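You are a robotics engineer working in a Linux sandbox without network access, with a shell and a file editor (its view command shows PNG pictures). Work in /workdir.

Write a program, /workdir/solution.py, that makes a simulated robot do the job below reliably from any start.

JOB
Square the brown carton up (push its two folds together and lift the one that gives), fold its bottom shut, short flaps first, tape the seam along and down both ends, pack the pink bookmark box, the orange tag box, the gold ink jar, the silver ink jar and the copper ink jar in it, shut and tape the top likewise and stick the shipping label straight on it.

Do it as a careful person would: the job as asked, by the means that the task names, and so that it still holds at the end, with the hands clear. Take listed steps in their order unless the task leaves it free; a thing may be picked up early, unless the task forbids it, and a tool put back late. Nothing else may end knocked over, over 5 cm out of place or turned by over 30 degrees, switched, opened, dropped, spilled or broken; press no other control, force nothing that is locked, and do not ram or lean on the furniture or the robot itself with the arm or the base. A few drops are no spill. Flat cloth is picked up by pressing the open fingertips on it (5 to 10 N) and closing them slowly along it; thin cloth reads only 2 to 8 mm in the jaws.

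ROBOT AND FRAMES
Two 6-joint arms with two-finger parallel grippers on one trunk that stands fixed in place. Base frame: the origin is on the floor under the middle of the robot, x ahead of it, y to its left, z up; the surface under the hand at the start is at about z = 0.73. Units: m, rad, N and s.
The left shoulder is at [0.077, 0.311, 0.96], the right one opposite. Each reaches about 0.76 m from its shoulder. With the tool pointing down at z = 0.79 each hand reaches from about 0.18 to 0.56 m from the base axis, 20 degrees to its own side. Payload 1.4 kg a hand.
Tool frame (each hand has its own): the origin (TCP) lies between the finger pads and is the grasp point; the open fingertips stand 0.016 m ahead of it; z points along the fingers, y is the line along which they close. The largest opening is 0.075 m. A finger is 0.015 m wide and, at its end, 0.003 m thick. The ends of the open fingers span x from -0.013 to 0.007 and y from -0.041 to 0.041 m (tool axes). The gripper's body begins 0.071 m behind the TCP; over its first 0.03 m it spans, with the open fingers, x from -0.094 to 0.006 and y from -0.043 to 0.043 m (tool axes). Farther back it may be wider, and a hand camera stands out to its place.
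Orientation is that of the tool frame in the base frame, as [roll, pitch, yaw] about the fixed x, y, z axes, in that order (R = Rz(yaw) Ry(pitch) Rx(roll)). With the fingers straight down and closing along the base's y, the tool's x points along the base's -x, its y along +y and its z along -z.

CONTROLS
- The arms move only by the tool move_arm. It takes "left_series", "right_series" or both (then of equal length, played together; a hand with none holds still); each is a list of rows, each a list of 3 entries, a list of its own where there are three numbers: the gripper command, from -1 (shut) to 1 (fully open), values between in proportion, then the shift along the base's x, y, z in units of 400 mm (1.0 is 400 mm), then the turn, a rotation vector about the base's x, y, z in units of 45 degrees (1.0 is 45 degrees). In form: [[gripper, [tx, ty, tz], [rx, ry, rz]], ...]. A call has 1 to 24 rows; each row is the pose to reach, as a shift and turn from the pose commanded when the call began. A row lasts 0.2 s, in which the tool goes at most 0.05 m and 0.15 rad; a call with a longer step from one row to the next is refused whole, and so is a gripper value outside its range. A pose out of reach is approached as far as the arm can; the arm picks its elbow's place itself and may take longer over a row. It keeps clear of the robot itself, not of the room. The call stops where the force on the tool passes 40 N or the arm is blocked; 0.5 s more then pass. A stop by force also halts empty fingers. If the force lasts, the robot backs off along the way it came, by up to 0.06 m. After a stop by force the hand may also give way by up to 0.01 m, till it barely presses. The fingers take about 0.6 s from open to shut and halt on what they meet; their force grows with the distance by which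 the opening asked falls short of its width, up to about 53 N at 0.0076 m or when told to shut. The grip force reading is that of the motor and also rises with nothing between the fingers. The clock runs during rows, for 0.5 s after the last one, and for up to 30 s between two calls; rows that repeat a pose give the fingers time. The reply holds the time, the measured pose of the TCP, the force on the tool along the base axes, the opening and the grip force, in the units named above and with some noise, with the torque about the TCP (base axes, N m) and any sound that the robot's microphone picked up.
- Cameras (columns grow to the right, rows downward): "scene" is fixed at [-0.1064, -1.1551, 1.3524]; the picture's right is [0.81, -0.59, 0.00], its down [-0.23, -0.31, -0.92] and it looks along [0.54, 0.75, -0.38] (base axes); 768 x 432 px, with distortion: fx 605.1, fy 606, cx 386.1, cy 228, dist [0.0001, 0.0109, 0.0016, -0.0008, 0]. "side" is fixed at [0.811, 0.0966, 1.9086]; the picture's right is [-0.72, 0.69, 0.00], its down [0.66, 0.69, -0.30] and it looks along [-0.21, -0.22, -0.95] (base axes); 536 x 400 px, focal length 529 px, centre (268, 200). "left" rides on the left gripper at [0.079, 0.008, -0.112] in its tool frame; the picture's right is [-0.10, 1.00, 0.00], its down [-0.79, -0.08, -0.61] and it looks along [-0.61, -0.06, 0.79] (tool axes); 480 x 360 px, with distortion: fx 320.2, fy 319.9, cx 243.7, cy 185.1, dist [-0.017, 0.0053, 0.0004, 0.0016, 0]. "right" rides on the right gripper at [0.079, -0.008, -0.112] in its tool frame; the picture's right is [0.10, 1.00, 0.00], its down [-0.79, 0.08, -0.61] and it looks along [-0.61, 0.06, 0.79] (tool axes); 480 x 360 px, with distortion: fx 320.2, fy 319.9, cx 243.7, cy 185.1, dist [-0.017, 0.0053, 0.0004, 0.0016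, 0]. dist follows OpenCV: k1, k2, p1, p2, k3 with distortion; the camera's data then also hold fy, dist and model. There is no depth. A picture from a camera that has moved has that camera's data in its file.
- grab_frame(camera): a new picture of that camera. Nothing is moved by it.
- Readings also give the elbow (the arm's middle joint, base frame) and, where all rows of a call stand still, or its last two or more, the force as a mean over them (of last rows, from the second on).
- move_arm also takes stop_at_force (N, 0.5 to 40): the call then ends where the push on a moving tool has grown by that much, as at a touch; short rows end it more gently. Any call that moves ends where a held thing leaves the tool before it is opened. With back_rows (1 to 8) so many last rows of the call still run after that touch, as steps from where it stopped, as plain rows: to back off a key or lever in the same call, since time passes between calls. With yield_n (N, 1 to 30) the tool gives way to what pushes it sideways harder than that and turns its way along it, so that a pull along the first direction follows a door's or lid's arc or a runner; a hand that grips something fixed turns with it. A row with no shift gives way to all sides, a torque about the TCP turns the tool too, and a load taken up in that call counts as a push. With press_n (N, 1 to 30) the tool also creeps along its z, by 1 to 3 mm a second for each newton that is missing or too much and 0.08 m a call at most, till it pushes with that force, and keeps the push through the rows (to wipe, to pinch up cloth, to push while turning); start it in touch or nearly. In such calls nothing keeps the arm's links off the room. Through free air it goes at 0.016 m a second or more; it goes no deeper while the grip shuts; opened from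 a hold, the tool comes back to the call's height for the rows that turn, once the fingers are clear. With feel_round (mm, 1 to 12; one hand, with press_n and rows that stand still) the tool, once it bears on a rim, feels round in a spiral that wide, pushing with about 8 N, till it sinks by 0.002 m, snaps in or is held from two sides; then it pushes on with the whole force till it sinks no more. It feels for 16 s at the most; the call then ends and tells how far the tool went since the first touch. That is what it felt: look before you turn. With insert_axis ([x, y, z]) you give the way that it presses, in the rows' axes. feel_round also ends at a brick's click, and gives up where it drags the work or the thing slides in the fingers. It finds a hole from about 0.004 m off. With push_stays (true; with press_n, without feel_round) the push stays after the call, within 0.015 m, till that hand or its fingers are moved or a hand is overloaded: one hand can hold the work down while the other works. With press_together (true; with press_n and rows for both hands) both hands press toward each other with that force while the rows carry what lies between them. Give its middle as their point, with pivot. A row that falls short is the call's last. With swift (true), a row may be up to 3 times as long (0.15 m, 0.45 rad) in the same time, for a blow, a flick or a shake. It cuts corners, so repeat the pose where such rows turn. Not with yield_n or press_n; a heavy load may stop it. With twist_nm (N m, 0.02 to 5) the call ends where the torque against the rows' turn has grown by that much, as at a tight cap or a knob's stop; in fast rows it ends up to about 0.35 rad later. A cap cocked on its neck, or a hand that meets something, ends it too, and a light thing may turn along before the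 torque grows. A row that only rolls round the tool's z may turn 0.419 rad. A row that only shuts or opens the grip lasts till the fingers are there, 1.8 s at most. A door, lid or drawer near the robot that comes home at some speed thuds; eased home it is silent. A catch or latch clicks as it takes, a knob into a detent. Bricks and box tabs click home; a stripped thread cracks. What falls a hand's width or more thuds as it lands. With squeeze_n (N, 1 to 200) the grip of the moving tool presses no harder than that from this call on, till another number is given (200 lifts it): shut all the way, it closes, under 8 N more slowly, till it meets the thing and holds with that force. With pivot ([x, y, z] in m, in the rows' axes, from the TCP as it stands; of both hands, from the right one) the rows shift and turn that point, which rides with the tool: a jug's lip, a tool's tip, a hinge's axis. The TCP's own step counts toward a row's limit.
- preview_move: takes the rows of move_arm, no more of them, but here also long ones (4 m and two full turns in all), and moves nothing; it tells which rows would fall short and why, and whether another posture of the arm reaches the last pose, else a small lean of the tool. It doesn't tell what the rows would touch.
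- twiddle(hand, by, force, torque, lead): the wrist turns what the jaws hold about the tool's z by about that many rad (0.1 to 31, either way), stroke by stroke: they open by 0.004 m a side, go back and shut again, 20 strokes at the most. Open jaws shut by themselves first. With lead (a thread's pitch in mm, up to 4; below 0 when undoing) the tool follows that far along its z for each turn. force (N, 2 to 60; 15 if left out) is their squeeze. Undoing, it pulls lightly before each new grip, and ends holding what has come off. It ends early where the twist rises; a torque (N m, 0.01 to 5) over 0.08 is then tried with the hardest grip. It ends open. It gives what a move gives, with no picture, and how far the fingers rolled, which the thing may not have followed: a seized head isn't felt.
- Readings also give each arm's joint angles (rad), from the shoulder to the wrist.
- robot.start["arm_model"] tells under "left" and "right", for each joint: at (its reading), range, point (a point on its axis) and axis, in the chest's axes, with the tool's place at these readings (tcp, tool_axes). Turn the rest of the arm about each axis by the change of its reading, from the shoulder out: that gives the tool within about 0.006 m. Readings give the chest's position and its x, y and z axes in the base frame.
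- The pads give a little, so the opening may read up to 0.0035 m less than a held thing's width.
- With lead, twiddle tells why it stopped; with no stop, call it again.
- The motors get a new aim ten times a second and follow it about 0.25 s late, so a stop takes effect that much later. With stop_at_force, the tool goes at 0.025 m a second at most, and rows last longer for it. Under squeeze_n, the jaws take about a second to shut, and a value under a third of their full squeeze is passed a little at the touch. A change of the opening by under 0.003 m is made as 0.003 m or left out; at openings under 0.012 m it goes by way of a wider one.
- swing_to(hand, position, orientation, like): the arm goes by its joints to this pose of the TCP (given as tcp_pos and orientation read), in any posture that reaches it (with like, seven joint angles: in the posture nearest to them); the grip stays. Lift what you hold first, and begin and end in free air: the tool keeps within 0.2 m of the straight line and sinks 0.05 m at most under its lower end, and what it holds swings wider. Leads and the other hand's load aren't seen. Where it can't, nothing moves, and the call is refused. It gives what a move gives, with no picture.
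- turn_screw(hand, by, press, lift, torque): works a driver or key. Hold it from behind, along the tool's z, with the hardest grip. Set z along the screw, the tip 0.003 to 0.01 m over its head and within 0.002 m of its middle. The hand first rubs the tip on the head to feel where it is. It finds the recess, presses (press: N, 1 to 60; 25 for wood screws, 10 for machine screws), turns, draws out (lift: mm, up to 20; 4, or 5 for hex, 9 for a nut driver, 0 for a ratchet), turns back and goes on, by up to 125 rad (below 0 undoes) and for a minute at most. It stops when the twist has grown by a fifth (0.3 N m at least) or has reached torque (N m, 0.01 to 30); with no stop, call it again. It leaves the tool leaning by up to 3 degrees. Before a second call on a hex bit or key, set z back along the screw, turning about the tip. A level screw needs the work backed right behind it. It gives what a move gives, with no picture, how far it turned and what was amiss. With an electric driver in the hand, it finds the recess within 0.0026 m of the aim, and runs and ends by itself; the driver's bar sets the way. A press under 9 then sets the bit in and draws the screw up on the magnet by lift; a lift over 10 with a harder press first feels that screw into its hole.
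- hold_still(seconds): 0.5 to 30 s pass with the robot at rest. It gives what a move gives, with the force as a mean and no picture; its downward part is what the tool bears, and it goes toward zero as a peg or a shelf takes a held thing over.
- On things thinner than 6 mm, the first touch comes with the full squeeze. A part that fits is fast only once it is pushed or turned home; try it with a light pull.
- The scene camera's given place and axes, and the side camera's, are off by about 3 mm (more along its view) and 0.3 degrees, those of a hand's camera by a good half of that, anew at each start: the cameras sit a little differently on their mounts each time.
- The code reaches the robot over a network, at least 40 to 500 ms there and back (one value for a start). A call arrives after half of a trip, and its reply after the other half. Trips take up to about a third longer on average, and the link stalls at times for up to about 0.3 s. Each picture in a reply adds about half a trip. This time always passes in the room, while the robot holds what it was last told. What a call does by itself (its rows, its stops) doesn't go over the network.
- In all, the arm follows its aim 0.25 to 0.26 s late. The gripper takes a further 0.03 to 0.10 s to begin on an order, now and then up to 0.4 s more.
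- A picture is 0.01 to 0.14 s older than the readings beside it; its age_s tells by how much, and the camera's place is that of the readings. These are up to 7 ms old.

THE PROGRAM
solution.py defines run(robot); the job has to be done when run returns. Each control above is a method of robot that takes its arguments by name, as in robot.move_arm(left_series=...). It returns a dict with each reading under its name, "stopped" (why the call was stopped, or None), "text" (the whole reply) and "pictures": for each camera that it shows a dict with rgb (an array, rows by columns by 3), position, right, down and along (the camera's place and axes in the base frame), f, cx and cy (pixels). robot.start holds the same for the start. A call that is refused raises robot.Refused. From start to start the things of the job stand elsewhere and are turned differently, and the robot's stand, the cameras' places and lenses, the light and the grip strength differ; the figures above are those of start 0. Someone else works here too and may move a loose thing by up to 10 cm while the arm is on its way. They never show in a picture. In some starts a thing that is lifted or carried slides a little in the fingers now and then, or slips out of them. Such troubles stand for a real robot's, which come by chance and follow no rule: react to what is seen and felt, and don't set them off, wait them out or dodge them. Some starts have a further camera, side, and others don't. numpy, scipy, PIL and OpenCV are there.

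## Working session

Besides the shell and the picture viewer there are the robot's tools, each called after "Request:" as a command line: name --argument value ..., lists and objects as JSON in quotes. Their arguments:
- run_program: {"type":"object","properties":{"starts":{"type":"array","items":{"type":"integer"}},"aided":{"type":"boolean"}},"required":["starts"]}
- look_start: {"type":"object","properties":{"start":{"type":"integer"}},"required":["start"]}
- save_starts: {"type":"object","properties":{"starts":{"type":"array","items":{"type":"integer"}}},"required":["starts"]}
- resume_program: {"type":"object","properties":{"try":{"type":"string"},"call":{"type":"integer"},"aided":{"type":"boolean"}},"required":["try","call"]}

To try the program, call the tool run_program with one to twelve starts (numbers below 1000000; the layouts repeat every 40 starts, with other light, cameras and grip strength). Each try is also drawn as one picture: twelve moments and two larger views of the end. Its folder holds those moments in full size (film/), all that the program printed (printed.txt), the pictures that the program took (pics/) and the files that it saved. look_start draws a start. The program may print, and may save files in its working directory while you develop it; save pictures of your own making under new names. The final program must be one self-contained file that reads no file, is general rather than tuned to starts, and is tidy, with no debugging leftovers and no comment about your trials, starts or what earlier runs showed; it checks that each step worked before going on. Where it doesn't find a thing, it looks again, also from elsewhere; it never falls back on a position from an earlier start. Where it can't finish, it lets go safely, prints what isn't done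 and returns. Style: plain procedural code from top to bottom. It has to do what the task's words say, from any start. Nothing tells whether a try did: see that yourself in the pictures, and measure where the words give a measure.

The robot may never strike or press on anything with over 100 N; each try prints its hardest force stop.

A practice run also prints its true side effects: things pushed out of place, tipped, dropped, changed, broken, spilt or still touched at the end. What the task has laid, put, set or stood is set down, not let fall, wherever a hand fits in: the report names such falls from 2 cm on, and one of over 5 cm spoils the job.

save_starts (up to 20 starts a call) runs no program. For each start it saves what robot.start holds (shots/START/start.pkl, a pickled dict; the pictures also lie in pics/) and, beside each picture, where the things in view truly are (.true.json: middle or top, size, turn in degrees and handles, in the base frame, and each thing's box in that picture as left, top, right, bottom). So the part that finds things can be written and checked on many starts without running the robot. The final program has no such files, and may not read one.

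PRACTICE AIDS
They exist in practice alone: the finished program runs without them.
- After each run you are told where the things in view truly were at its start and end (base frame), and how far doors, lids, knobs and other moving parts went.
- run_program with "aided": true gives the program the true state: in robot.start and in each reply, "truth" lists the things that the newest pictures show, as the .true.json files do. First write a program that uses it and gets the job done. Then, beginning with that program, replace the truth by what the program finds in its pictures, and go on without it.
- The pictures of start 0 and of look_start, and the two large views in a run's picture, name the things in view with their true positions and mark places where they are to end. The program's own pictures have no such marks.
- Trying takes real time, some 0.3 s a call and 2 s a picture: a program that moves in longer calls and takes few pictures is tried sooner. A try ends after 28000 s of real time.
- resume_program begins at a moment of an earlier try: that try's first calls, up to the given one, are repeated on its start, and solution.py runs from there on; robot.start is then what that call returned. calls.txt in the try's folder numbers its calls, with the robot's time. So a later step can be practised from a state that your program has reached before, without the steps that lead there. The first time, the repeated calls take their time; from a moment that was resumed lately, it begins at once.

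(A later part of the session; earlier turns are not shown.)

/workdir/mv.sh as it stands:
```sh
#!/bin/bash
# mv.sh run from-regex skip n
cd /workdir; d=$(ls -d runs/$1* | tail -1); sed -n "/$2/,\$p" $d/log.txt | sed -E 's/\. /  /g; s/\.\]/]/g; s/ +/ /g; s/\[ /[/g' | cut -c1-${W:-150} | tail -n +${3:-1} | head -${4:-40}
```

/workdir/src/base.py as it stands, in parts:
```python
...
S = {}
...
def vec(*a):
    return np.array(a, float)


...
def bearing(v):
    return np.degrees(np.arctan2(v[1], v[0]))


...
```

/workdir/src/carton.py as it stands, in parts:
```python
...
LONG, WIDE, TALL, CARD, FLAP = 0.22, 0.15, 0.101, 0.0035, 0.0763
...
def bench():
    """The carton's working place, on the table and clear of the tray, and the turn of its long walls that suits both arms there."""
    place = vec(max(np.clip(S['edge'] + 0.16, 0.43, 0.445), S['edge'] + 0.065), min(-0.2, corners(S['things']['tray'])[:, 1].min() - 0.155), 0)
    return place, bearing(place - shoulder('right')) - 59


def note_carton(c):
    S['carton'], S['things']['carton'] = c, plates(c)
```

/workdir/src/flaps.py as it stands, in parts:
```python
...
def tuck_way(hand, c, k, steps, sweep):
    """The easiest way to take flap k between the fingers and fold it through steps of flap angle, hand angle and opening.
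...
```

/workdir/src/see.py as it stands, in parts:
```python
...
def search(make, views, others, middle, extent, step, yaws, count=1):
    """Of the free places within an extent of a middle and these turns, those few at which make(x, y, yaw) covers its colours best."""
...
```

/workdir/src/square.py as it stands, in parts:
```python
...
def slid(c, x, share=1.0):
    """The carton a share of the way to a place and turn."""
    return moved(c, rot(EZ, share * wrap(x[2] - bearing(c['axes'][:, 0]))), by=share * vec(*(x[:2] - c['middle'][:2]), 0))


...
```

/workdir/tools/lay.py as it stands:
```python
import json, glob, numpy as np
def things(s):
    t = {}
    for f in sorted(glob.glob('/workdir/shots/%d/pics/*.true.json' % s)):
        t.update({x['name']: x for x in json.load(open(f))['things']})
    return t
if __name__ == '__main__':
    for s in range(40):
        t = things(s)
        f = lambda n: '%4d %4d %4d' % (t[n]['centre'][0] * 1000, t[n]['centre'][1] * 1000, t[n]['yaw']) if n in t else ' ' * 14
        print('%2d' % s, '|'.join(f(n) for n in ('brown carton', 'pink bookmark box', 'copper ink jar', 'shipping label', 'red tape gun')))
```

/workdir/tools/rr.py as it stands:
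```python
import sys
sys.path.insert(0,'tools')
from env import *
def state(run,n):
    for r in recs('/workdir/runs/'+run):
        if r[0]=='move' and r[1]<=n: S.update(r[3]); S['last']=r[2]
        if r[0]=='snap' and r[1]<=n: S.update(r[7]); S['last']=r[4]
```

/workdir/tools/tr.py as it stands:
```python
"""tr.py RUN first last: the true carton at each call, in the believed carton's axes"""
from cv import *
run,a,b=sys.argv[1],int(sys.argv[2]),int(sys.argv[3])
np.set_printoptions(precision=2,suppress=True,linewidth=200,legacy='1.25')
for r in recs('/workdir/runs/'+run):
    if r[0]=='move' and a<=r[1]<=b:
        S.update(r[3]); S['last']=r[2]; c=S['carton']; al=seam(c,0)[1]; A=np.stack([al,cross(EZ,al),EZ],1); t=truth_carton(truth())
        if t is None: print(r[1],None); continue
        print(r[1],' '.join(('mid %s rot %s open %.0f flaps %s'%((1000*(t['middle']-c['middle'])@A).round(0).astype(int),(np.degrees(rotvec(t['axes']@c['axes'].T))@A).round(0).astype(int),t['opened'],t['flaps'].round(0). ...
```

```bash
cd /workdir && cat src/pack.py
```

```text
# ---------------------------------------------------------------- packing

SIZES = {'pink': vec(0.16, 0.056, 0.024), 'orange': vec(0.11, 0.055, 0.032),
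         'gold': vec(0.039, 0.039, 0.04), 'silver': vec(0.039, 0.039, 0.04), 'copper': vec(0.039, 0.039, 0.04)}
JARS = ('gold', 'silver', 'copper')
# Where each thing goes: along the seam, across it and above the floor. The near end stays free for its flap to be creased.
BERTHS = {'pink': vec(0.02, 0.039, 0), 'orange': vec(0.05, -0.026, 0),
          'gold': vec(0.076, 0.033, 0.024), 'silver': vec(0.025, 0.033, 0.024), 'copper': vec(0.066, -0.026, 0.032)}
FLOOR = TABLE + 2 * CARD


def item_holds(name, leans, rolls=(0,), offsets=(0,)):
    """Tool poses on a thing, in its own frame; the hand leans toward its camera, which is on the thing's -x side."""
    depth = SIZES[name][2] / 2 - (0.016 if name == 'pink' else 0.019)
    holds = [tip_at(vec(offset, 0, depth + 0.02 * abs(np.sin(np.radians(roll)))), rot(EX, roll) @ rot(EY, -lean) @ frame(-EZ, -EX))
             for lean in leans for roll in rolls for offset in offsets]
    return np.array([h[0] for h in holds]), np.array([h[1] for h in holds])


def spins(name):
    """The turns about the upright that leave a thing as it is."""
    return np.array([rot(EZ, a) for a in range(0, 360, 15 if name in JARS else 180)])


def lift_costs(hand, name, place, axes, holds):
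    """For each hold and each spin, the tool's pose on a thing that stands at a place, and what speaks against it."""
    A = axes @ spins(name)
    p, R = place + np.einsum('sij,hj->hsi', A, holds[0]), A[None] @ holds[1][:, None]
    flat, opening = (p.reshape(-1, 3), R.reshape(-1, 3, 3)), min(SIZES[name][1] + 0.022, 0.075)
    off = 0.06 * EZ + 0.008 * unit((place - shoulder(hand)) * vec(1, 1, 0))
    cost = sum(pose_costs(hand, flat[0] + by, flat[1], obstacles(name)[1:], None, opening) for by in (0.003 * EZ, off))
    cost = cost + 300 * np.maximum(TABLE + 0.035 - (flat[0] + flat[1] @ vec(0.079, 0, -0.115))[:, 2], 0)
    return p, R, cost.reshape(p.shape[:2])


def shaft(c):
    """The open carton's walls and flaps as thick blocks, with the axes along and across its seam."""
    along = seam(c, 1)[1]
    A, high = np.stack([along, cross(EZ, along), EZ], 1), (TALL + FLAP) / 2
    middle = c['middle'] * vec(1, 1, 0) + (TABLE + high) * EZ
    return A, [box(middle + side * (half + 0.1) * A[:, i], A, np.r_[np.roll([0.1, 0.3], i), high]) for i, half in enumerate((LONG / 2, WIDE / 2)) for side in (-1, 1)]


def berth_ways(name, holds):
    """For each hold, the easiest way out of the carton from the thing's berth: its cost and the tool's poses."""
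    c = S['carton']
    A, walls = shaft(c)
    size, best = SIZES[name], [(np.inf, None)] * len(holds[0])
    foot = c['middle'] * vec(1, 1, 0) + FLOOR * EZ + A @ BERTHS[name]
    shape, packed = hand_shape('right', size[1] + 0.004)[16:], [S['things'][n][0] for n in SIZES if n != name and n in S['things']]
    rises = np.linspace(0, FLOOR + TALL + FLAP + 0.008 - foot[2], 12)
    for roll, yaw in [(roll * np.sign(BERTHS[name][1]), yaw) for roll in (5, 10, 15, 20, 25) for yaw in ((-8, 0, 8) if name in JARS else (0,))]:
        B = A @ rot(EX, roll) @ rot(EZ, yaw)
        middle = foot + (np.abs(B[2]) @ size / 2) * EZ - np.sin(np.radians(roll)) * size[2] / 2 * A[:, 1]
        for slant, lean in ((0, 0), (0.3, 0), (0, 12)):
            turn = np.array([rot(cross(foot - shoulder('right'), EZ), np.interp(rise, [0.075, 0.18], [0, lean])) @ B for rise in rises])
            R = turn[:, None] @ holds[1]
            p = middle + holds[0] @ turn.swapaxes(1, 2) + rises[:, None, None] * (EZ * (1 - slant) + slant * R[0, :, :, 2] / R[0, :, 2:, 2])
            q = joints('right', p, R)
            middles, radii, _ = arm_balls('right', q, shape)
            clear = (np.minimum(gaps(middles, walls + obstacles('carton', *SIZES)), gaps(middles, packed + walls[:1]) + 0.012) - radii).min((0, 2))
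            cost = (np.maximum(0.016 - clear, 0) / 0.004) ** 2 + (np.maximum(0.2 - slack(q).min(0), 0) / 0.1) ** 2 + (roll / 25) ** 2 + lean / 50
            cost[slack(q).min(0) < 0.04] = np.inf
            best = [min(old, (cost[i], list(zip(p[:, i], R[:, i]))), key=lambda b: b[0]) for i, old in enumerate(best)]
    return best


def packing_holds(name):
    return item_holds(name, range(-6, 49, 3)) if name in JARS else item_holds(name, range(0, 41, 4), offsets=(-0.015, 0, 0.015))


def surface(place, axes, size):
    """The height of what a thing would stand on there, or None if it is not all on the table or all in the tray."""
    feet = place + np.array([[x, y, 0] for x in (-0.5, 0, 0.5) for y in (-0.5, 0.5)]) * size @ axes.T
    middle, tray, half = S['things']['tray'][0]
    inside = (half[:2] - np.abs((feet - middle) @ tray)[:, :2]).min(1)
    if inside.min() > 0.016:
        return TABLE + 0.004
    if inside.max() < -0.01 and feet[:, 0].min() > S['edge'] + 0.008:
        return TABLE


def relay_plan(hand, name, goodness):
    """Where a hand had best put a thing for the right one to pack it: cost, the tool's poses at both places, and the thing's new place and turn."""
    place, axes, half = S['things'][name][0]
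    if name in JARS:
        holds = item_holds(name, range(0, 55, 9))
    else:
        holds = item_holds(name, range(-30, 51, 10), (-14, -7, 0, 7, 14) if name == 'orange' else (-6, 0, 6), (0,) if name == 'orange' else (-0.025, 0, 0.025))
    p, R, take = lift_costs(hand, name, place, axes, holds)
    take += (4 * (holds[1][:, 2, 1] / 0.24) ** 2 + 30 * np.abs((holds[0] + holds[1] @ TIP)[:, 0]))[:, None]
    if take.min() > 40:
        return np.inf, hand, None, None, None
    others, spots = [b for n, boxes in S['things'].items() if n not in (name, 'tray') for b in boxes], []
    for x in np.arange(0.27, 0.56, 0.02):
        for y in np.arange(-0.12, 0.16, 0.02):
            for yaw in (0,) if name in JARS else range(-30, 91, 15):
                A = rot(EZ, yaw)
                z = surface(vec(x, y, 0), A, 2 * half)
                if z and gaps(vec(x, y, z + half[2]) + np.linspace(-1, 1, 5)[:, None] * (half[0] - half[1]) * A[:, 0], others).min() > half[1] + 0.018:
                    reach = [np.linalg.norm((vec(x, y, 0) - shoulder(h))[:2]) for h in HANDS]
                    spots.append((max((reach[0] - 0.03) * (hand == 'left'), reach[1], 0.4) + 0.0003 * abs(yaw - 20), vec(x, y, z + half[2]), A))
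    best, spots = (np.inf, hand, None, None, None), sorted(spots, key=lambda s: s[0])
    for _, spot, A in spots[:60:5 if name in JARS else 2]:
        p2, R2, put = lift_costs(hand, name, spot, A, holds)
        i = (take.min(1) + put.min(1)).argmin()
        cost = take[i].min() + put[i].min() + (lift_costs('right', name, spot, A, packing_holds(name))[2].min(1) + goodness).min()
        if cost < best[0]:
            best = cost, hand, (p[i, take[i].argmin()], R[i, take[i].argmin()]), (p2[i, put[i].argmin()], R2[i, put[i].argmin()]), vec(*spot[:2], bearing(A[:, 0]))
    return best


def pick(hand, name, at):
    """Takes a thing up with the tool at this pose."""
    open_to(hand, min(SIZES[name][1] + 0.022, 0.075))
    travel(hand, shifted(at, 0.05 * EZ))
    settle(hand, tries=2)
    off = recheck(name, hand)
    must(off, 'the %s was moved' % TITLES[name])
    at, (place, axes, half) = within(off, at), S['things'][name][0]
    go(hand, shifted(at, 0.022 * EZ), step=0.015, rest=0)
    go(hand, at, step=0.006)
    settle(hand, tries=1)
    must(abs(grip(hand, 0, rows=5, squeeze_n=25) - SIZES[name][1] + 0.001) < 0.005, 'the fingers missed the %s' % TITLES[name])
    del S['things'][name]
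    line = place + np.linspace(-1, 1, 5)[:, None] * (half[0] - half[1]) * axes[:, 0]
    S['held'][hand] = np.c_[(line - at[0]) @ at[1], np.full(5, half[2])]
    S['load'][hand], S['taken'][hand] = vec(0, 0, 0.016, 0.8), (name, at)
    must(withdraw(hand, 0.06 * EZ, 0.015), 'the %s slipped from the fingers' % TITLES[name])


def release(hand, name, at, opening):
    S['load'][hand] = np.zeros(4)
    go(hand, shifted(at, -0.002 * EZ), step=0.004)
    must(np.linalg.norm(pose(hand)[0] - at[0]) < 0.02, 'the %s does not go down' % TITLES[name])
    must(width(hand) > SIZES[name][1] - 0.01, 'the %s slipped from the fingers' % TITLES[name])
    grip(hand, SIZES[name][1] + opening)
    let_off(hand)


def pack(name):
    """Puts a thing into the carton with the right hand; where that cannot take it well, it is brought nearer first."""
    if name not in S['things']:
        seek(name, [picture(camera) for camera in S['fixed']])
    view_carton()
    holds = packing_holds(name)
    ways = berth_ways(name, holds)
    goodness = np.array([w[0] for w in ways])
    p, R, cost = lift_costs('right', name, *S['things'][name][0][:2], holds)
    if (cost.min(1) + goodness).min() > goodness.min() + 1.5:
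        total, hand, take, put, spot = min((relay_plan(hand, name, goodness) for hand in HANDS), key=lambda relay: relay[0])
        log('relay', hand[0] + name, 'cost %.1f' % (total - goodness.min()), spot)
        if total < (cost.min(1) + goodness).min() + 2:
            park('right')
            pick(hand, name, take)
            travel(hand, shifted(put, 0.05 * EZ))
            go(hand, shifted(put, 0.012 * EZ), step=0.015)
            settle(hand, tries=1)
            release(hand, name, put, 0.02)
            withdraw(hand, 0.052 * EZ, 0.02)
            note(name, spot)
            park('left')
            p, R, cost = lift_costs('right', name, *S['things'][name][0][:2], holds)
    i, j = np.unravel_index((cost + goodness[:, None]).argmin(), cost.shape)
    way = ways[i][1]
    log('pack', name, 'cost %.1f %.1f' % (cost[i, j], goodness[i]))
    if cost[i, j] + goodness[i] > 60:
        del S['things'][name]
        raise Trouble('the %s is out of reach' % TITLES[name])
    pick('right', name, (p[i, j], R[i, j]))
    travel('right', way[-1])
    if see_carton() > 0.012:
        view_carton()
        way = berth_ways(name, (holds[0][i:i + 1], holds[1][i:i + 1]))[0][1]
        must(way, 'the carton was moved')
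        travel('right', way[-1])
    settle('right', tries=2)
    for stretch in way[-2:8:-1], way[8:5:-1], way[5:2:-1], way[2:0:-1]:
        must(go('right', *stretch, step=0.013) and lag('right') < 0.02, 'the %s does not go into the carton' % TITLES[name])
        settle('right', tries=int(stretch[0] is way[8]))
    release('right', name, way[0], 0.009)
    go('right', *way[1:], step=0.012)
    S['packed'].append(name)
    A = shaft(S['carton'])[0]
    note(name, vec(*(S['carton']['middle'] + A @ BERTHS[name])[:2], bearing(A[:, 0])), FLOOR - TABLE + BERTHS[name][2])
    t = truth().get(NAMES[name])
    log('packed', name, t and ((1000 * (t['centre'] - S['carton']['middle']) @ A).round(0), t['centre'][2], t['tilt'], wrap(t['yaw'] - bearing(A[:, 0]), 180)))
```

```bash
cd /workdir && W=150 ./mv.sh 113_start325 'STEP shutting and taping the top 666' 5 62 | grep -v "travel\|aim" | cut -c1-150; sed -n 1,95p src/square.py; grep -h "^fault\| fault" runs/113_start325/log.txt | head
```

```text
 see #669 0 ['sc', 'le'] found 0.84 [487 -207 783] yaw 145 open 90 [90 90 90 90 -1 1 -2 -2] ERR [-0 -1 1] rot [0 -0 -0] open 1 flaps [90 90 90 90 -1 0
 #670 l [384 361 991] e [-1 4 1] F [3 1 1] w0.0/14 
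slide cost 12.3 [0.4871 -0.2073 0.7828] 145 -> [0.445 -0.2 0.7828] 136 [0.445 -0.2 135.5603] [-0 -0.0785 -0 ] 0
 #671 l [541 -125 831] e [-5 -4 0] F [-7 3 1] w0.0/14 
 #672 r [426 -293 827] e [-3 -0 -4] F [0 -1 2] w0.0/46 
 see #674 0 ['sc', 'ri'] found 0.87 [490 -203 783] yaw 146 open 90 [90 90 90 90 -1 0 -2 -3] ERR [2 3 1] rot [0 -0 0] open 0 flaps [90 90 90 90 -1 0 -1
 #675 l [542 -128 813] e [-1 -1 4] F [-0 -0 1] w0.0/14 
 #675 r [429 -286 805] e [-3 2 -4] F [-1 -1 1] w0.0/46 
 #676 l [544 -127 808] e [1 -0 -1] F [1 1 2] w0.0/14 
 #676 r [431 -287 805] e [-1 0 -4] F [2 -2 -2] w0.0/46 
 #677 l [544 -126 803] e [1 1 3] F [1 1 1] w0.0/14 
 #677 r [433 -288 800] e [1 -2 -1] F [0 -2 1] w0.0/45 
 #678 l [543 -127 801] e [0 0 0] F [-5 4 1] w0.0/14 
 #678 r [432 -287 799] e [-0 -1 -2] F [2 -1 -0] w0.0/45 
 #679 l [534 -138 797] e [3 6 -3] F [2 0 -0] w0.0/14 
 #679 r [445 -271 799] e [1 -2 -1] F [-4 -0 1] w0.0/45 
 #680 l [531 -141 798] e [0 4 -2] F [8 5 1] w0.0/14 
 #680 r [446 -271 800] e [2 -2 0] F [-6 -7 1] w0.0/45 
 span -2
 #681 l [519 -138 785] e [-1 6 -15] F [10 2 -1] w0.0/14 
 #681 r [429 -265 799] e [2 -1 -1] F [-2 -6 -2] w0.0/46 
 span -1
 #682 l [507 -135 783] e [-2 10 -17] F [9 4 -1] w0.0/14 
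 #682 r [414 -261 800] e [4 -2 -0] F [-1 -6 -2] w0.0/45 
 span 0
 #683 l [497 -135 783] e [-1 11 -17] F [10 4 0] w0.0/14 
 #683 r [397 -255 800] e [4 -2 -0] F [-2 -6 -2] w0.0/45 
 span 1
 #684 l [501 -133 787] e [-8 2 -17] F [-2 1 -1] w0.0/15 
 #684 r [382 -263 803] e [-1 1 -1] F [3 -1 -2] w0.0/46 
 #685 l [515 -122 817] e [-4 3 -14] F [-0 -1 -2] w0.0/14 
 #685 r [373 -275 830] e [0 -1 -1] F [0 0 -2] w0.0/45 
 #686 l [370 1 1011] e [-5 -14 44] F [0 1 2] w0.0/14 
 #687 l [373 18 961] e [-3 3 -5] F [0 -1 1] w0.0/14 
 see #689 0 ['sc', 'le'] found 0.73 [473 -215 783] yaw 149 open 90 [90 90 90 90 0 1 -3 1] ERR [-3 4 0] rot [0 0 -1] open 0 flaps [90 90 90 90 0 -0 -1 
 #690 l [383 359 988] e [-2 2 -2] F [2 -0 2] w0.0/14 
slide cost 12.4 [0.4733 -0.2146 0.7828] 149 -> [0.445 -0.2 0.7828] 136 [0.445 -0.2 135.5603] [-0 -0.0785 -0 ] 0
 #691 l [521 -126 832] e [-6 -1 2] F [-6 3 -0] w0.0/14 
 #692 r [419 -303 826] e [-0 1 -5] F [-3 1 -0] w0.0/45 
 see #694 0 ['sc', 'ri'] found 0.90 [479 -215 783] yaw 150 open 90 [90 90 90 90 1 3 -2 -2] ERR [2 4 0] rot [0 0 0] open 0 flaps [90 90 90 90 0 -0 -1 -
 #695 l [522 -130 812] e [-2 1 4] F [2 -0 1] w0.0/14 
 #695 r [421 -297 804] e [-2 1 -5] F [-0 -1 1] w0.0/45 
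 #696 l [526 -131 811] e [2 -1 3] F [-5 3 1] w0.0/14 
 #696 r [424 -300 806] e [1 -1 -3] F [2 -1 -1] w0.0/45 
 #697 l [526 -131 802] e [3 0 2] F [0 -0 1] w0.0/14 
 #697 r [423 -298 801] e [-1 -1 -0] F [-0 -1 2] w0.0/45 
 #698 l [525 -132 802] e [2 -1 3] F [2 -0 0] w0.0/14 
 #699 l [516 -146 799] e [3 4 -0] F [-6 6 0] w0.0/14 
 #699 r [431 -281 797] e [-4 -2 -3] F [-1 -1 1] w0.0/45 
 #700 l [514 -148 800] e [1 1 1] F [2 8 0] w0.0/14 
 #700 r [432 -281 797] e [-2 -2 -3] F [-4 -8 1] w0.0/45 
 span -1
 #701 l [503 -142 785] e [-5 5 -14] F [9 2 -0] w0.0/14 
 #701 r [421 -274 798] e [1 -3 -2] F [-2 -8 -2] w0.0/45 


# ---------------------------------------------------------------- squaring the carton up

FACE = vec(0.007, 0, 0.016)


def slid(c, x, share=1.0):
    """The carton a share of the way to a place and turn."""
    return moved(c, rot(EZ, share * wrap(x[2] - bearing(c['axes'][:, 0]))), by=share * vec(*(x[:2] - c['middle'][:2]), 0))


def near_tray(*points):
    """What speaks against fingertips at these points of the table, as they may catch the tray's rim."""
    return (max(0.022 - gaps(np.array(points), S['things']['tray']).min(), 0) / 0.004) ** 2


def span():
    return np.linalg.norm(tip('left') - tip('right'))


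def clasp_way(hand, states, side, offset, height, force):
    """The poses in which a hand's fingertips press on one side of the carton through its states, and their cost.
    The side, and the offset along it, are given in the carton's own axes. On the table, a sloping fingertip would ride up on the card."""
    stages, boxes, extra = [], obstacles('carton'), 0
    for s in states:
        at, into, R = (s['middle'] + s['axes'] @ (side + offset)) * vec(1, 1, 0) + height * EZ, -unit(s['axes'] @ side), tool_axes()
        overhang = (hand_shape(hand, 0)[:4, :3] @ (into @ R).T).max(0) - (TIP_CORNERS @ (into @ R).T).max(0)
        R = R[(overhang < 0.003) & (R[:, 2, 2] < -0.72)]
        p = np.c_[touching(at, R, into)[0][:, :2], touching(at, R, -EZ)[0][:, 2]]
        ahead, up = TIP_CORNERS @ (into @ R).T, TIP_CORNERS @ R[:, 2].T
        slope = np.where(ahead > ahead.max(0) - 0.001, up, np.inf).min(0) - up.min(0)
        stages.append(dict(poses=(p, R), opening=0, boxes=boxes[1:], soft=plates(s), force=force * into / 2, off=0.02 * (EZ - into),
                           extra=(height == TABLE) * ((slope / 0.003) ** 2 + (np.maximum(R[..., 2] @ into - 0.35, 0) / 0.3) ** 2)))
        extra = max(extra, 3 * near_tray(at, at - 0.008 * into))
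    way, cost = plan(hand, stages)
    return way, cost + extra


def level_push(hand, at, force):
    """A level force with so much of a downward one that a fingertip that meets nothing swings no higher."""
    q = joints(hand, *at)
    rest, pushed, raised = [p + R @ TIP for p, R in (forward(hand, q + strain(hand, q, f, TIP)) for f in (0 * EZ, force, EZ))]
    return force - (1.3 + max((pushed - rest)[2] / (raised - rest)[2], 0)) * EZ


def slide(x, clasps, height, force):
    """Clasps the carton between the two hands' fingertips and slides it toward a place and turn as far as the arms allow.
    The clasps to choose from are (extra cost, side, offset along it)."""
    c, best = S['carton'], (60, None)
    for share, extra in ((1, 0), (0.65, 6), (0.35, 14)):
        states = [slid(c, x, t) for t in np.linspace(0, share, 4)]
        for more, side, offset in clasps:
            side = side * np.sign((c['axes'] @ side)[1])
            (left, cost), (right, cost2) = [clasp_way(hand, states, way, offset, height, force) for hand, way in zip(HANDS, (side, -side))]
            best = min(best, (cost + cost2 + extra + more, dict(left=left, right=right), states, side, offset), key=lambda b: b[0])
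        if best[0] < extra + 7:
            break
    must(best[1], 'the hands cannot clasp the carton')
    _, ways, states, side, offset = best
    log('slide', 'cost %.1f' % best[0], c['middle'], round(bearing(c['axes'][:, 0])), '->', states[-1]['middle'], round(bearing(states[-1]['axes'][:, 0])), x, side, offset)

    def at(i, gap, rise, inward=0):
        outs = {hand: states[i]['axes'] @ unit(way) for hand, way in zip(HANDS, (side, -side))}
        forces = {h: -inward * out for h, out in outs.items()}
        if inward and height == TABLE:
            gone = {h: ways[h][i][0] - ways[h][0][0] for h in HANDS}
            forces = {h: level_push(h, ways[h][i], forces[h] + 1.2 * gone[h] / (np.linalg.norm(gone[h]) + 0.003)) for h in HANDS}
        return {h: [shifted(ways[h][i], gap * out + rise * EZ) + (forces[h],)] for h, out in outs.items()}

    for hand, way in at(0, 0.02, 0.03).items():
        S['grip'][hand] = -1
        travel(hand, way[0][:2])
    must(see_carton() < 0.015, 'the carton was moved')
    S['maybe'] = states[1:]
    move(**at(0, 0.014, 0.008), step=0.015)
    settle(*HANDS, tries=1)
    move(**at(0, 0.013, 0), step=0.003)
    settle(*HANDS, tries=1)
    move(**at(0, -0.008, -0.001), step=0.004, rest=0)
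    for i in range(len(states)):
        move(**at(i, -0.008, -0.001, force), step=0.012, turn=0.08, rest=3 if i == 3 else 0)
        log('   span %.0f' % (1000 * (span() - 2 * np.linalg.norm(side))))
        if span() < 2 * np.linalg.norm(side) - 0.022:
            break
    move(**at(i, 0.006, 0.003), rest=0)
    move(**at(i, 0.02, 0.03), step=0.012)
    note_carton(states[i])


def stop_pose(foot, u, twist, height, lean=28):
    """The left fingers as a stop at the carton's left fold. At this lean their upper edge is as high as the fold's crease."""
    return touching(foot + height * EZ, rot(EZ, twist) @ rot(cross(u, EZ), -lean) @ frame(-EZ, cross(EZ, u)), -EZ)


   fault [-0.3  0.3  0.9 -2.2  1.2 -3.3 -1.2  4.   0.4 -0.4 -0.6]
   fault [ -1.    0.1   0.1  -3.7   3.    2.4 -12.5  -1.5   0.8  -0.2   0.2]
```

```bash
cd /workdir && for d in runs/113_start* runs/110_start*; do echo -n "${d:5} $(grep -m1 ' fault' $d/log.txt | awk '{print $5,$6,$7,$8}') : "; grep -h "^tuck\|^crease\|^slide" $d/log.txt | awk '{ if ($1=="slide") printf "sl:%d ", $3; else printf "%s%s:%d ", substr($1,1,1), $2, $4}' | cut -c1-170; echo; done
```

```text
113_start320 0.3 -2.5 -2.3 -4. : sl:2 t3:5 c3:0 t1:1 t0:0 t2:9 t5:8 c5:0 t7:2 t4:0 t6:0 sl:4 

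113_start321 1.4 5.7 -0.1 0.8 : sl:3 t3:5 c3:0 t1:1 t0:0 t2:0 sl:5 t5:24 c5:0 t7:1 t4:0 t6:0 

113_start322 0.6 -0.4 -3.2 5.8 : sl:2 t3:5 c3:0 t1:5 t0:0 t2:0 

113_start324 0.2 0.9 4.7 2.2 : sl:2 t3:5 c3:0 t1:4 t0:0 t2:0 t5:24 c5:0 sl:5 t7:10 t4:26 sl:8 t4:1 t6:45 sl:5 t6:3 sl:8 sl:7 

113_start325 -2.2 1.2 -3.3 -1.2 : sl:2 t3:11 c3:0 t1:3 t0:0 t2:0 sl:12 t5:18 sl:12 sl:12 sl:12 sl:12 sl:13 sl:13 sl:11 sl:12 sl:12 sl:11 sl:12 sl:12 sl:12 sl:12 sl:12 sl:12 sl:12 sl:12 sl:12 sl:12 sl:12 s

113_start326 0.5 -4.3 1.8 2. : sl:2 t3:2 c3:0 t1:2 t0:0 t2:6 

113_start327 1. -2.6 0.3 6. : t3:4 c3:0 t1:1 t0:0 t2:0 t5:5 c5:0 t7:1 t4:0 t6:0 

113_start329 1.3 1.4 2.4 5.7 : sl:2 t3:1 c3:0 t1:1 t0:0 t2:1 sl:5 sl:5 sl:5 

113_start331 1.2 -2. -1.1 -2.2 : sl:5 sl:3 t3:3 c3:0 sl:4 t1:4 t0:0 t2:1 t5:4 c5:0 t7:1 t4:0 t6:0 

113_start332 -0.3 0.1 -0.9 -3.1 : sl:2 t3:5 c3:0 t1:2 t0:0 t2:0 t5:29 c5:0 sl:7 t7:9 sl:9 t4:0 t6:0 

113_start333 2.6 -8.5 -1.7 -2.8 : 
113_start334 0.5 -4.6 -0.6 3.7 : t3:5 c3:0 t1:11 t0:0 t2:0 t5:6 c5:0 t7:1 t4:0 t6:0 

110_start288 3.4 1.9 1.7 20.6 : sl:2 t3:8 c3:0 t1:1 t0:0 t2:0 sl:4 t5:7 c5:0 t7:1 t4:0 t6:0 

110_start290 0.6 -1.1 0.5 0.4 : sl:2 t3:15 c3:0 t1:6 t0:0 t2:4 t5:13 c5:0 t7:2 t4:0 t6:0 

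110_start297 2.6 2.5 -0.1 3.4 : t3:4 c3:0 t1:3 t0:0 sl:5 c3:1 t1:499 sl:14 c3:0 t1:0 c3:0 t1:1 c3:0 sl:4 t1:5 sl:5 c3:0 t1:3 

110_start298 0.2 -3.7 1.5 -2.6 : t3:3 c3:0 t1:1 t0:0 t2:118 sl:8 t5:2 c5:0 t7:1 t4:0 t6:0 

110_start303 -0.7 0.4 1.5 -5.5 : sl:15 sl:3 sl:3 t3:3 c3:0 t1:4 t0:1 t2:0 t5:16 c5:0 sl:5 t7:2 t4:0 t6:0 

110_start306 1.7 -1.4 -3.8 6.5 : sl:11 sl:2 t3:6 c3:0 t1:2 t0:0 t2:0 t5:16 c5:0 t7:0 t4:0 t6:1 

110_start309 0.6 -4.2 2. 0.5 : t3:2 c3:0 t1:1 t0:0 t2:0 sl:6 t5:4 c5:0 t7:0 t4:1 t6:0 

110_start310 2.8 2.6 -5.2 11.7 : sl:2 t3:5 c3:0 t1:2 t0:0 t2:0 t5:5 c5:0 t7:1 t4:0 t6:0 

110_start313 2.1 3. 0.2 -0.4 : sl:2 t3:9 c3:0 t1:1 t0:0 t2:0 t5:9 c5:0 t7:1 t4:0 t6:0 

110_start314 1.1 -4. 0.9 2.1 : sl:8 t3:6 c3:0 t1:3 t0:0 t2:7 t5:21 c5:0 t7:1 t4:1 t6:0 

110_start316 0.4 -2.5 -0.2 -1.7 : sl:2 t3:6 c3:0 t1:4 t0:0 t2:3 sl:5 t5:15 c5:0 t7:2 t4:0 t6:0 

110_start318 0.5 0.9 -0.1 0.9 : sl:2 t3:8 c3:0 t1:1 t0:0 t2:0 sl:8 t5:5 c5:0 t7:1 t4:0 t6:0 
```

```bash
cd /workdir && W=150 ./mv.sh 113_start324 'STEP shutting and taping the top 807' 1 200 | grep -v "travel\|aim" | sed -n '/tuck/,/TROUBLE/p' | cut -c1-150 | head -100
```

```text
tuck 5 cost 24.2 [0 0 0 0 1 3 24 24 24 24 24 23 22 0]
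 #812 r [374 -116 938] e [-1 1 -1] F [2 1 1] w40.0/0 
 #813 r [378 -107 886] e [-1 2 -1] F [0 -1 1] w40.0/0 
 #814 r [379 -107 885] e [-1 1 -3] F [1 -1 3] w2.6/38 
 #815 r [418 -141 863] e [1 -2 1] F [-6 2 7] w3.2/36 
 #816 r [409 -141 866] e [-4 1 14] F [-5 2 14] w12.5/2 
 #817 r [410 -140 862] e [-6 2 17] F [2 -1 11] w19.8/2 
 #818 r [413 -142 856] e [-4 2 17] F [2 -2 10] w26.9/2 
 #819 r [417 -144 843] e [-1 0 10] F [3 -3 10] w35.2/1 
 #820 r [419 -146 830] e [1 -2 10] F [3 -2 9] w35.2/2 
 #821 r [420 -147 825] e [1 -2 5] F [-0 -2 15] w35.2/2 
 #822 r [419 -146 822] e [1 -1 2] F [-1 -3 16] w34.9/0 
 #823 r [417 -144 807] e [3 -3 3] F [2 -4 11] w35.2/1 
 #824 r [418 -144 803] e [5 -2 -1] F [-0 -4 13] w34.9/0 
 #825 r [418 -143 803] e [4 -2 -2] F [-2 -2 11] w34.9/0 
 #826 r [413 -141 846] e [-2 -0 -4] F [-0 -1 -2] w34.9/0 
 #827 r [421 -143 934] e [-2 -0 -0] F [-0 -1 -2] w34.9/0 
 see #828 0 ['sc'] found 0.93 [446 -217 783] yaw 143 open 90 [90 90 90 90 3 61 7 -2] ERR [-2 -4 1] rot [0 -0 1] open 1 flaps [90 90 90 90 0 66 9 -1]
crease 5 cost 0.0 [0 0 0 0 0 0 0]
 #829 r [343 -179 899] e [-1 0 -1] F [0 1 1] w74.9/0 
 #830 r [377 -210 793] e [-8 -1 -5] F [0 -0 4] w74.9/0 
 #831 r [377 -207 794] e [-1 -3 -3] F [4 1 -1] w42.9/2 
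 #832 r [372 -202 795] e [-0 -3 -3] F [4 0 1] w20.8/1 
 #833 r [368 -200 795] e [-3 -2 -3] F [2 0 0] w7.4/17 
 #834 r [370 -203 795] e [-1 -3 -2] F [1 -1 2] w20.5/1 
 #835 r [380 -208 799] e [2 -3 1] F [-2 -2 2] w44.5/0 
 #836 r [381 -211 797] e [-3 -2 -1] F [-3 -0 2] w74.6/0 
 #837 r [373 -204 853] e [-2 -2 -2] F [1 -1 -2] w74.6/0 
 #838 r [375 -203 903] e [0 -1 3] F [0 -1 -1] w74.6/0 
 #839 l [372 -2 967] e [-4 -0 1] F [-3 3 -1] w0.0/4 
 see #841 0 ['sc', 'le'] found 0.89 [448 -216 783] yaw 141 open 89 [90 90 90 90 1 88 9 -1] ERR [-1 -3 1] rot [0 -0 -0] open 1 flaps [90 90 90 90 0 95 
 #842 l [384 361 989] e [-1 4 -1] F [2 0 0] w0.0/5 
slide cost 5.6 [0.4484 -0.2157 0.7828] 141 -> [0.43 -0.2 0.7828] 136 [0.43 -0.2 136.124] [0.1135 0 0 ] 0
 #843 l [348 113 923] e [6 244 94] F [-1 2 -2] w0.0/5 
 #844 l [340 -131 826] e [-2 -0 -3] F [-2 3 2] w0.0/5 
 #845 r [556 -303 832] e [-2 0 3] F [-6 1 -0] w0.0/0 
 see #847 0 ['sc', 'le'] found 0.90 [450 -216 783] yaw 142 open 89 [90 90 90 90 3 88 10 -1] ERR [0 -3 1] rot [0 -0 0] open 0 flaps [90 90 90 90 0 95 9
 #848 l [346 -135 806] e [-1 -0 -1] F [-2 3 1] w0.0/4 
 #848 r [551 -299 808] e [-2 0 1] F [2 -1 2] w0.0/0 
 #849 r [553 -299 807] e [0 -1 -0] F [-4 0 1] w0.0/0 
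 #850 l [347 -137 804] e [-0 -2 4] F [-1 2 1] w0.0/4 
 #850 r [549 -298 797] e [-3 0 -2] F [-0 -0 0] w0.0/0 
 #851 l [349 -136 802] e [1 -1 3] F [-2 2 1] w0.0/5 
 #851 r [554 -299 803] e [2 -1 4] F [-4 1 1] w0.0/0 
 #852 l [360 -146 798] e [-4 2 -1] F [-4 4 1] w0.0/4 
 #852 r [541 -290 791] e [6 -4 -7] F [6 -3 -2] w0.0/0 
 #853 l [362 -146 798] e [-2 2 -0] F [-6 5 2] w0.0/5 
 #853 r [539 -287 791] e [3 -2 -7] F [8 -6 -3] w0.0/0 
 span -1
 #854 l [360 -142 799] e [0 -2 0] F [-4 1 1] w0.0/4 
 #854 r [534 -286 791] e [7 -3 -7] F [11 -8 -2] w0.0/0 
 span -1
 #855 l [357 -137 799] e [1 -4 0] F [-4 1 2] w0.0/4 
 #855 r [527 -285 791] e [8 -5 -7] F [10 -7 -2] w0.0/0 
 span -1
 #856 l [353 -128 798] e [0 -2 0] F [-4 1 0] w0.0/4 
 #856 r [516 -282 791] e [6 -5 -7] F [11 -8 -4] w0.0/0 
 span -2
 #857 l [341 -113 795] e [-1 2 -8] F [2 -2 -2] w0.0/4 
 #857 r [523 -288 808] e [3 -1 6] F [-5 2 2] w0.0/0 
 #858 l [332 -103 822] e [0 4 -8] F [2 -3 -2] w0.0/4 
 #858 r [531 -297 835] e [1 0 6] F [-5 3 0] w0.0/0 
 #859 l [358 16 965] e [-3 1 -2] F [-3 2 -2] w0.0/5 
 see #861 0 ['sc', 'le'] found 0.91 [429 -199 783] yaw 135 open 89 [90 90 90 90 1 88 10 -1] ERR [-1 -2 1] rot [0 -0 0] open 1 flaps [90 90 90 90 0 95 
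 #862 l [383 360 989] e [-2 3 -1] F [3 1 1] w0.0/4 
MARK creased 863
tuck 7 cost 10.6 [1 0 0 0 0 0 1 2 2 1 2 2 2 11]
 #864 r [482 -305 941] e [-3 1 1] F [-6 0 -3] w40.0/0 
 #865 r [484 -306 941] e [-0 -0 2] F [-6 1 -2] w40.0/0 
 #866 r [486 -304 887] e [1 -1 2] F [1 -0 2] w40.0/0 
 #867 r [486 -304 886] e [1 -1 2] F [-2 -1 4] w2.9/39 
 #868 r [464 -279 890] e [12 -10 31] F [3 -4 13] w18.2/36 
 #869 r [462 -285 894] e [16 -13 43] F [1 -6 19] w18.2/37 
 #870 r [464 -286 896] e [19 -16 51] F [-0 -2 12] w20.2/7 
 #871 r [466 -288 895] e [23 -19 56] F [-3 -2 14] w28.5/6 
 #872 r [473 -288 882] e [30 -20 49] F [-1 -4 12] w36.2/6 
 #873 r [478 -288 866] e [36 -20 36] F [0 -4 9] w36.2/5 
 #874 r [437 -260 828] e [-5 8 -2] F [4 -2 13] w36.2/5 
 #875 r [440 -262 829] e [-3 6 -1] F [5 2 9] w35.8/3 
 #876 r [436 -258 826] e [-7 10 2] F [-2 0 12] w35.5/2 
 #877 r [441 -264 826] e [-2 4 2] F [1 1 14] w35.5/2 
 #878 r [444 -268 826] e [1 0 2] F [1 1 15] w35.8/1 
 #879 r [445 -269 828] e [3 -1 4] F [1 2 9] w35.5/1 
 see #880 0 ['sc'] found 0.90 [373 -142 783] yaw 133 open 90 [90 90 90 90 1 88 10 98] ERR [-0 -4 1] rot [0 -0 0] open 1 flaps [90 90 90 90 0 94 9 -7]
tuck 4 cost 26.5 [0 0 0 0 0 0 26 25 5 4 1 0 0]
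 #881 l [366 -25 942] e [-3 2 -1] F [0 0 1] w40.0/0 
 #882 l [368 -26 939] e [-1 1 -3] F [-3 2 -1] w40.0/0 
 #883 l [376 -33 891] e [-2 1 -1] F [-0 0 2] w40.0/0 
 #884 l [377 -33 891] e [-0 2 -1] F [-1 1 3] w2.6/36 
 #885 l [347 -61 879] e [4 6 14] F [-2 8 12] w7.7/39 
 #886 l [348 -54 880] e [7 8 19] F [2 5 12] w12.8/6 
 #887 l [347 -55 879] e [6 8 18] F [2 4 17] w13.1/8 
 #888 l [347 -56 877] e [5 7 17] F [-1 10 23] w13.4/9 
 #889 l [348 -56 876] e [8 8 19] F [0 2 15] w20.5/6 
 #890 l [347 -57 873] e [7 7 17] F [2 5 20] w20.8/9 
 #891 l [346 -57 868] e [7 7 11] F [2 6 21] w20.8/9 
 #892 l [349 -55 863] e [10 10 11] F [2 2 14] w27.8/6 
 #893 l [348 -56 862] e [10 9 10] F [2 4 17] w28.2/7 
 ! left hand out of reach, approached as far as the arm can: row 1 (row 1: the arm would meet the robot's body; short by 0.004 m and 0.017 rad)
 #894 l [350 -56 858] e [13 10 11] F [0 6 18] w36.2/6 
```

```bash
cd /workdir && python3 tools/tr.py 113_start324 812 828 | cut -c1-70; cat tools/env.py | head -30; cat > /tmp/a.py <<'E'
exec(open('tools/rr.py').read())
import re
L=[]
def log(*a): L.append(' '.join(map(str,a)))
import env; env.log=log
def tuck_cost(hand,c,k,last):
    most = 68 if k in (0, 2) else 57
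    held = [(a, a, CARD) for a in np.linspace(c['flaps'][k], most, 5)]
    pushed = [(a, a - back, opening) for a, back, opening in zip(np.linspace(most, 84 if k % 2 else 77, 5)[1:], (8, 22, 38, 55), (0.012, 0.019, 0.027, 0.035))]
    pushed += [((85 + last) / 2, 20, 0.035), (last, 15, 0.035)] if k % 2 else [(last, 12, 0.035)]
    way=tuck_way(hand,c,k,held+pushed,[])[0]
    return float(re.search(r'cost ([0-9.inf]+)',L[-1]).group(1)),way
for run,n in (('113_start324',811),('113_start325',653),('113_start332',640)):
    state(run,n); c0=S['carton']; place,yaw=bench(); print(run,place,yaw,c0['middle'],bearing(c0['axes'][:,0]))
    for dx,dy in ((0,0),(.015,0),(-.015,0),(0,.015),(0,-.015)):
        out=[]
        for dyaw in (-12,-8,-4,0,4,8):
            c=slid(dict(c0,flaps=np.r_[[90]*4,[0]*4].astype(float)),vec(place[0]+dx,place[1]+dy,yaw+dyaw+180)); note_carton(c)
            out.append(tuck_cost('right',c,5,120)[0])
        print(dx,dy,out)
E
python3 /tmp/a.py
```

```text
812 mid [-1 3 -1] rot [0 0 0] open 89 flaps [90 90 90 90 0 0 0 -1]  rx
813 mid [-1 3 -1] rot [0 0 0] open 89 flaps [90 90 90 90 0 0 0 -1]  rx
814 mid [-1 3 -1] rot [0 0 0] open 89 flaps [90 90 90 90 0 1 0 -1]  rx
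815 mid [7 3 0] rot [0 0 1] open 89 flaps [90 90 90 90 0 52 2 -1]  rx 
816 mid [ 6 4 -1] rot [0 0 0] open 89 flaps [90 90 90 90 0 48 2 -1]  r
817 mid [ 6 4 -1] rot [0 0 1] open 89 flaps [90 90 90 90 0 50 2 -1]  r
818 mid [ 6 4 -1] rot [0 0 1] open 89 flaps [90 90 90 90 0 57 2 -1]  r
819 mid [ 6 4 -1] rot [0 0 1] open 89 flaps [90 90 90 90 0 73 5 -1]  r
820 mid [6 4 0] rot [0 0 0] open 89 flaps [90 90 90 90 0 90 8 -1]  rx 
821 mid [6 4 0] rot [0 0 0] open 89 flaps [90 90 90 90 0 94 10 -1]  rx
822 mid [6 4 0] rot [0 0 0] open 89 flaps [90 90 90 90 0 97 12 -1]  rx
823 mid [7 4 0] rot [0 0 0] open 89 flaps [ 90 90 90 90 0 116 21 -1]  
824 mid [7 4 0] rot [0 0 0] open 89 flaps [ 90 90 90 90 0 119 23 -1]  
825 mid [6 4 0] rot [0 0 0] open 89 flaps [ 90 90 90 90 0 120 24 -1]  
826 mid [ 7 4 -1] rot [0 0 0] open 89 flaps [90 90 90 90 0 71 10 -1]  
827 mid [ 6 4 -1] rot [0 0 0] open 89 flaps [90 90 90 90 0 66 9 -1]  r
exec(open('/workdir/tools/t.py').read())
for f in ('carton', 'see', 'things', 'survey', 'square', 'turn', 'flaps', 'gun', 'pack', 'label'):
    try: exec(open('/workdir/src/%s.py' % f).read())
    except FileNotFoundError: pass
exec(open('/workdir/exp/common.py').read())
log = print
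S['fault']={h:np.zeros(11) for h in HANDS}; S['grip']={h:-1 for h in HANDS}; S['held']={h:np.zeros((0,4)) for h in HANDS}; S['things']={}
def scene(dx, dy):
    S['things'] = {}; things37()
    for k in S['things']: S['things'][k] = [(m + vec(dx, dy if k != 'board' else dy, 0), a, h) for m, a, h in S['things'][k]]
def truth():
    t = S['last'].get('truth') or []
    t = t['things'] if isinstance(t, dict) else t
    return {x['name']: x for x in t}
from lay import things
import time
def start(s):
    st=pickle.load(open('/workdir/shots/%d/start.pkl'%s,'rb'))
    class R: pass
    R.start=st; S.clear(); begin(R); return st
def draw(view, parts, others=(), reach=0.004, rgb=None, scale=1):
    L=view['look']; g=L[...,0]+(L[...,2]/2-L[...,1]/3)/3; im=np.dstack([g-L[...,2]/2,g,g+L[...,1]/3])-10
    im=(255*(np.clip(im,0,255)/255)**.8).astype(np.uint8); im[view['free']==0]//=2
    im=cv2.resize(im,None,fx=scale,fy=scale,interpolation=cv2.INTER_CUBIC)
    if len(parts):
        line=contour(view,parts,others,0.007)
        if len(line['points'])>3:
            miss,sure,pixel=edges(view,line,reach)
            for uv,s,m,p,b in zip(pixels(view,line['points'])[0],sure,miss,pixel,line['backed']):
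                cv2.circle(im,tuple(((uv+.5)*scale*16-8).astype(int).tolist()),20,((0,255,0) if not b else (255,255,0)) if s>.25 and abs(m)<2*p+.001 else ((0,0,255) if not b else (255,0,255)),-1,16,4)
113_start324 [ 0.43 -0.2   0.  ] -43.87599269168943 [ 0.44  -0.211  0.783] 141.8295141546216
0 0 [1.3, 1.5, 1.9, 5.4, 15.4, 27.5]
0.015 0 [1.3, 1.5, 1.9, 5.4, 15.7, 27.5]
-0.015 0 [1.3, 1.5, 1.9, 5.4, 15.2, 27.5]
0 0.015 [1.3, 1.3, 1.6, 4.1, 6.5, 25.7]
0 -0.015 [1.3, 1.5, 5.8, 8.0, 31.0, 42.0]
113_start325 [ 0.445 -0.2    0.   ] -44.43972438064313 [ 0.448 -0.203  0.783] 140.56204396718323
0 0 [1.3, 1.5, 4.3, 6.9, 27.0, 34.2]
0.015 0 [1.3, 1.5, 4.3, 7.0, 27.4, 35.5]
-0.015 0 [1.3, 1.5, 4.2, 6.7, 26.7, 33.0]
0 0.015 [1.3, 1.5, 1.7, 5.3, 13.7, 27.0]
0 -0.015 [1.5, 2.0, 4.7, 16.8, 24.5, 48.2]
113_start332 [ 0.445 -0.2    0.   ] -44.43972438064313 [ 0.454 -0.207  0.783] 141.47982681486317
0 0 [1.3, 1.5, 2.0, 5.4, 17.4, 31.1]
0.015 0 [1.3, 1.5, 1.9, 5.4, 17.4, 31.1]
-0.015 0 [1.3, 1.5, 2.0, 5.4, 17.4, 31.1]
0 0.015 [1.3, 1.3, 1.6, 4.0, 7.9, 28.0]
0 -0.015 [1.3, 1.5, 4.9, 9.5, 30.4, 37.4]
```

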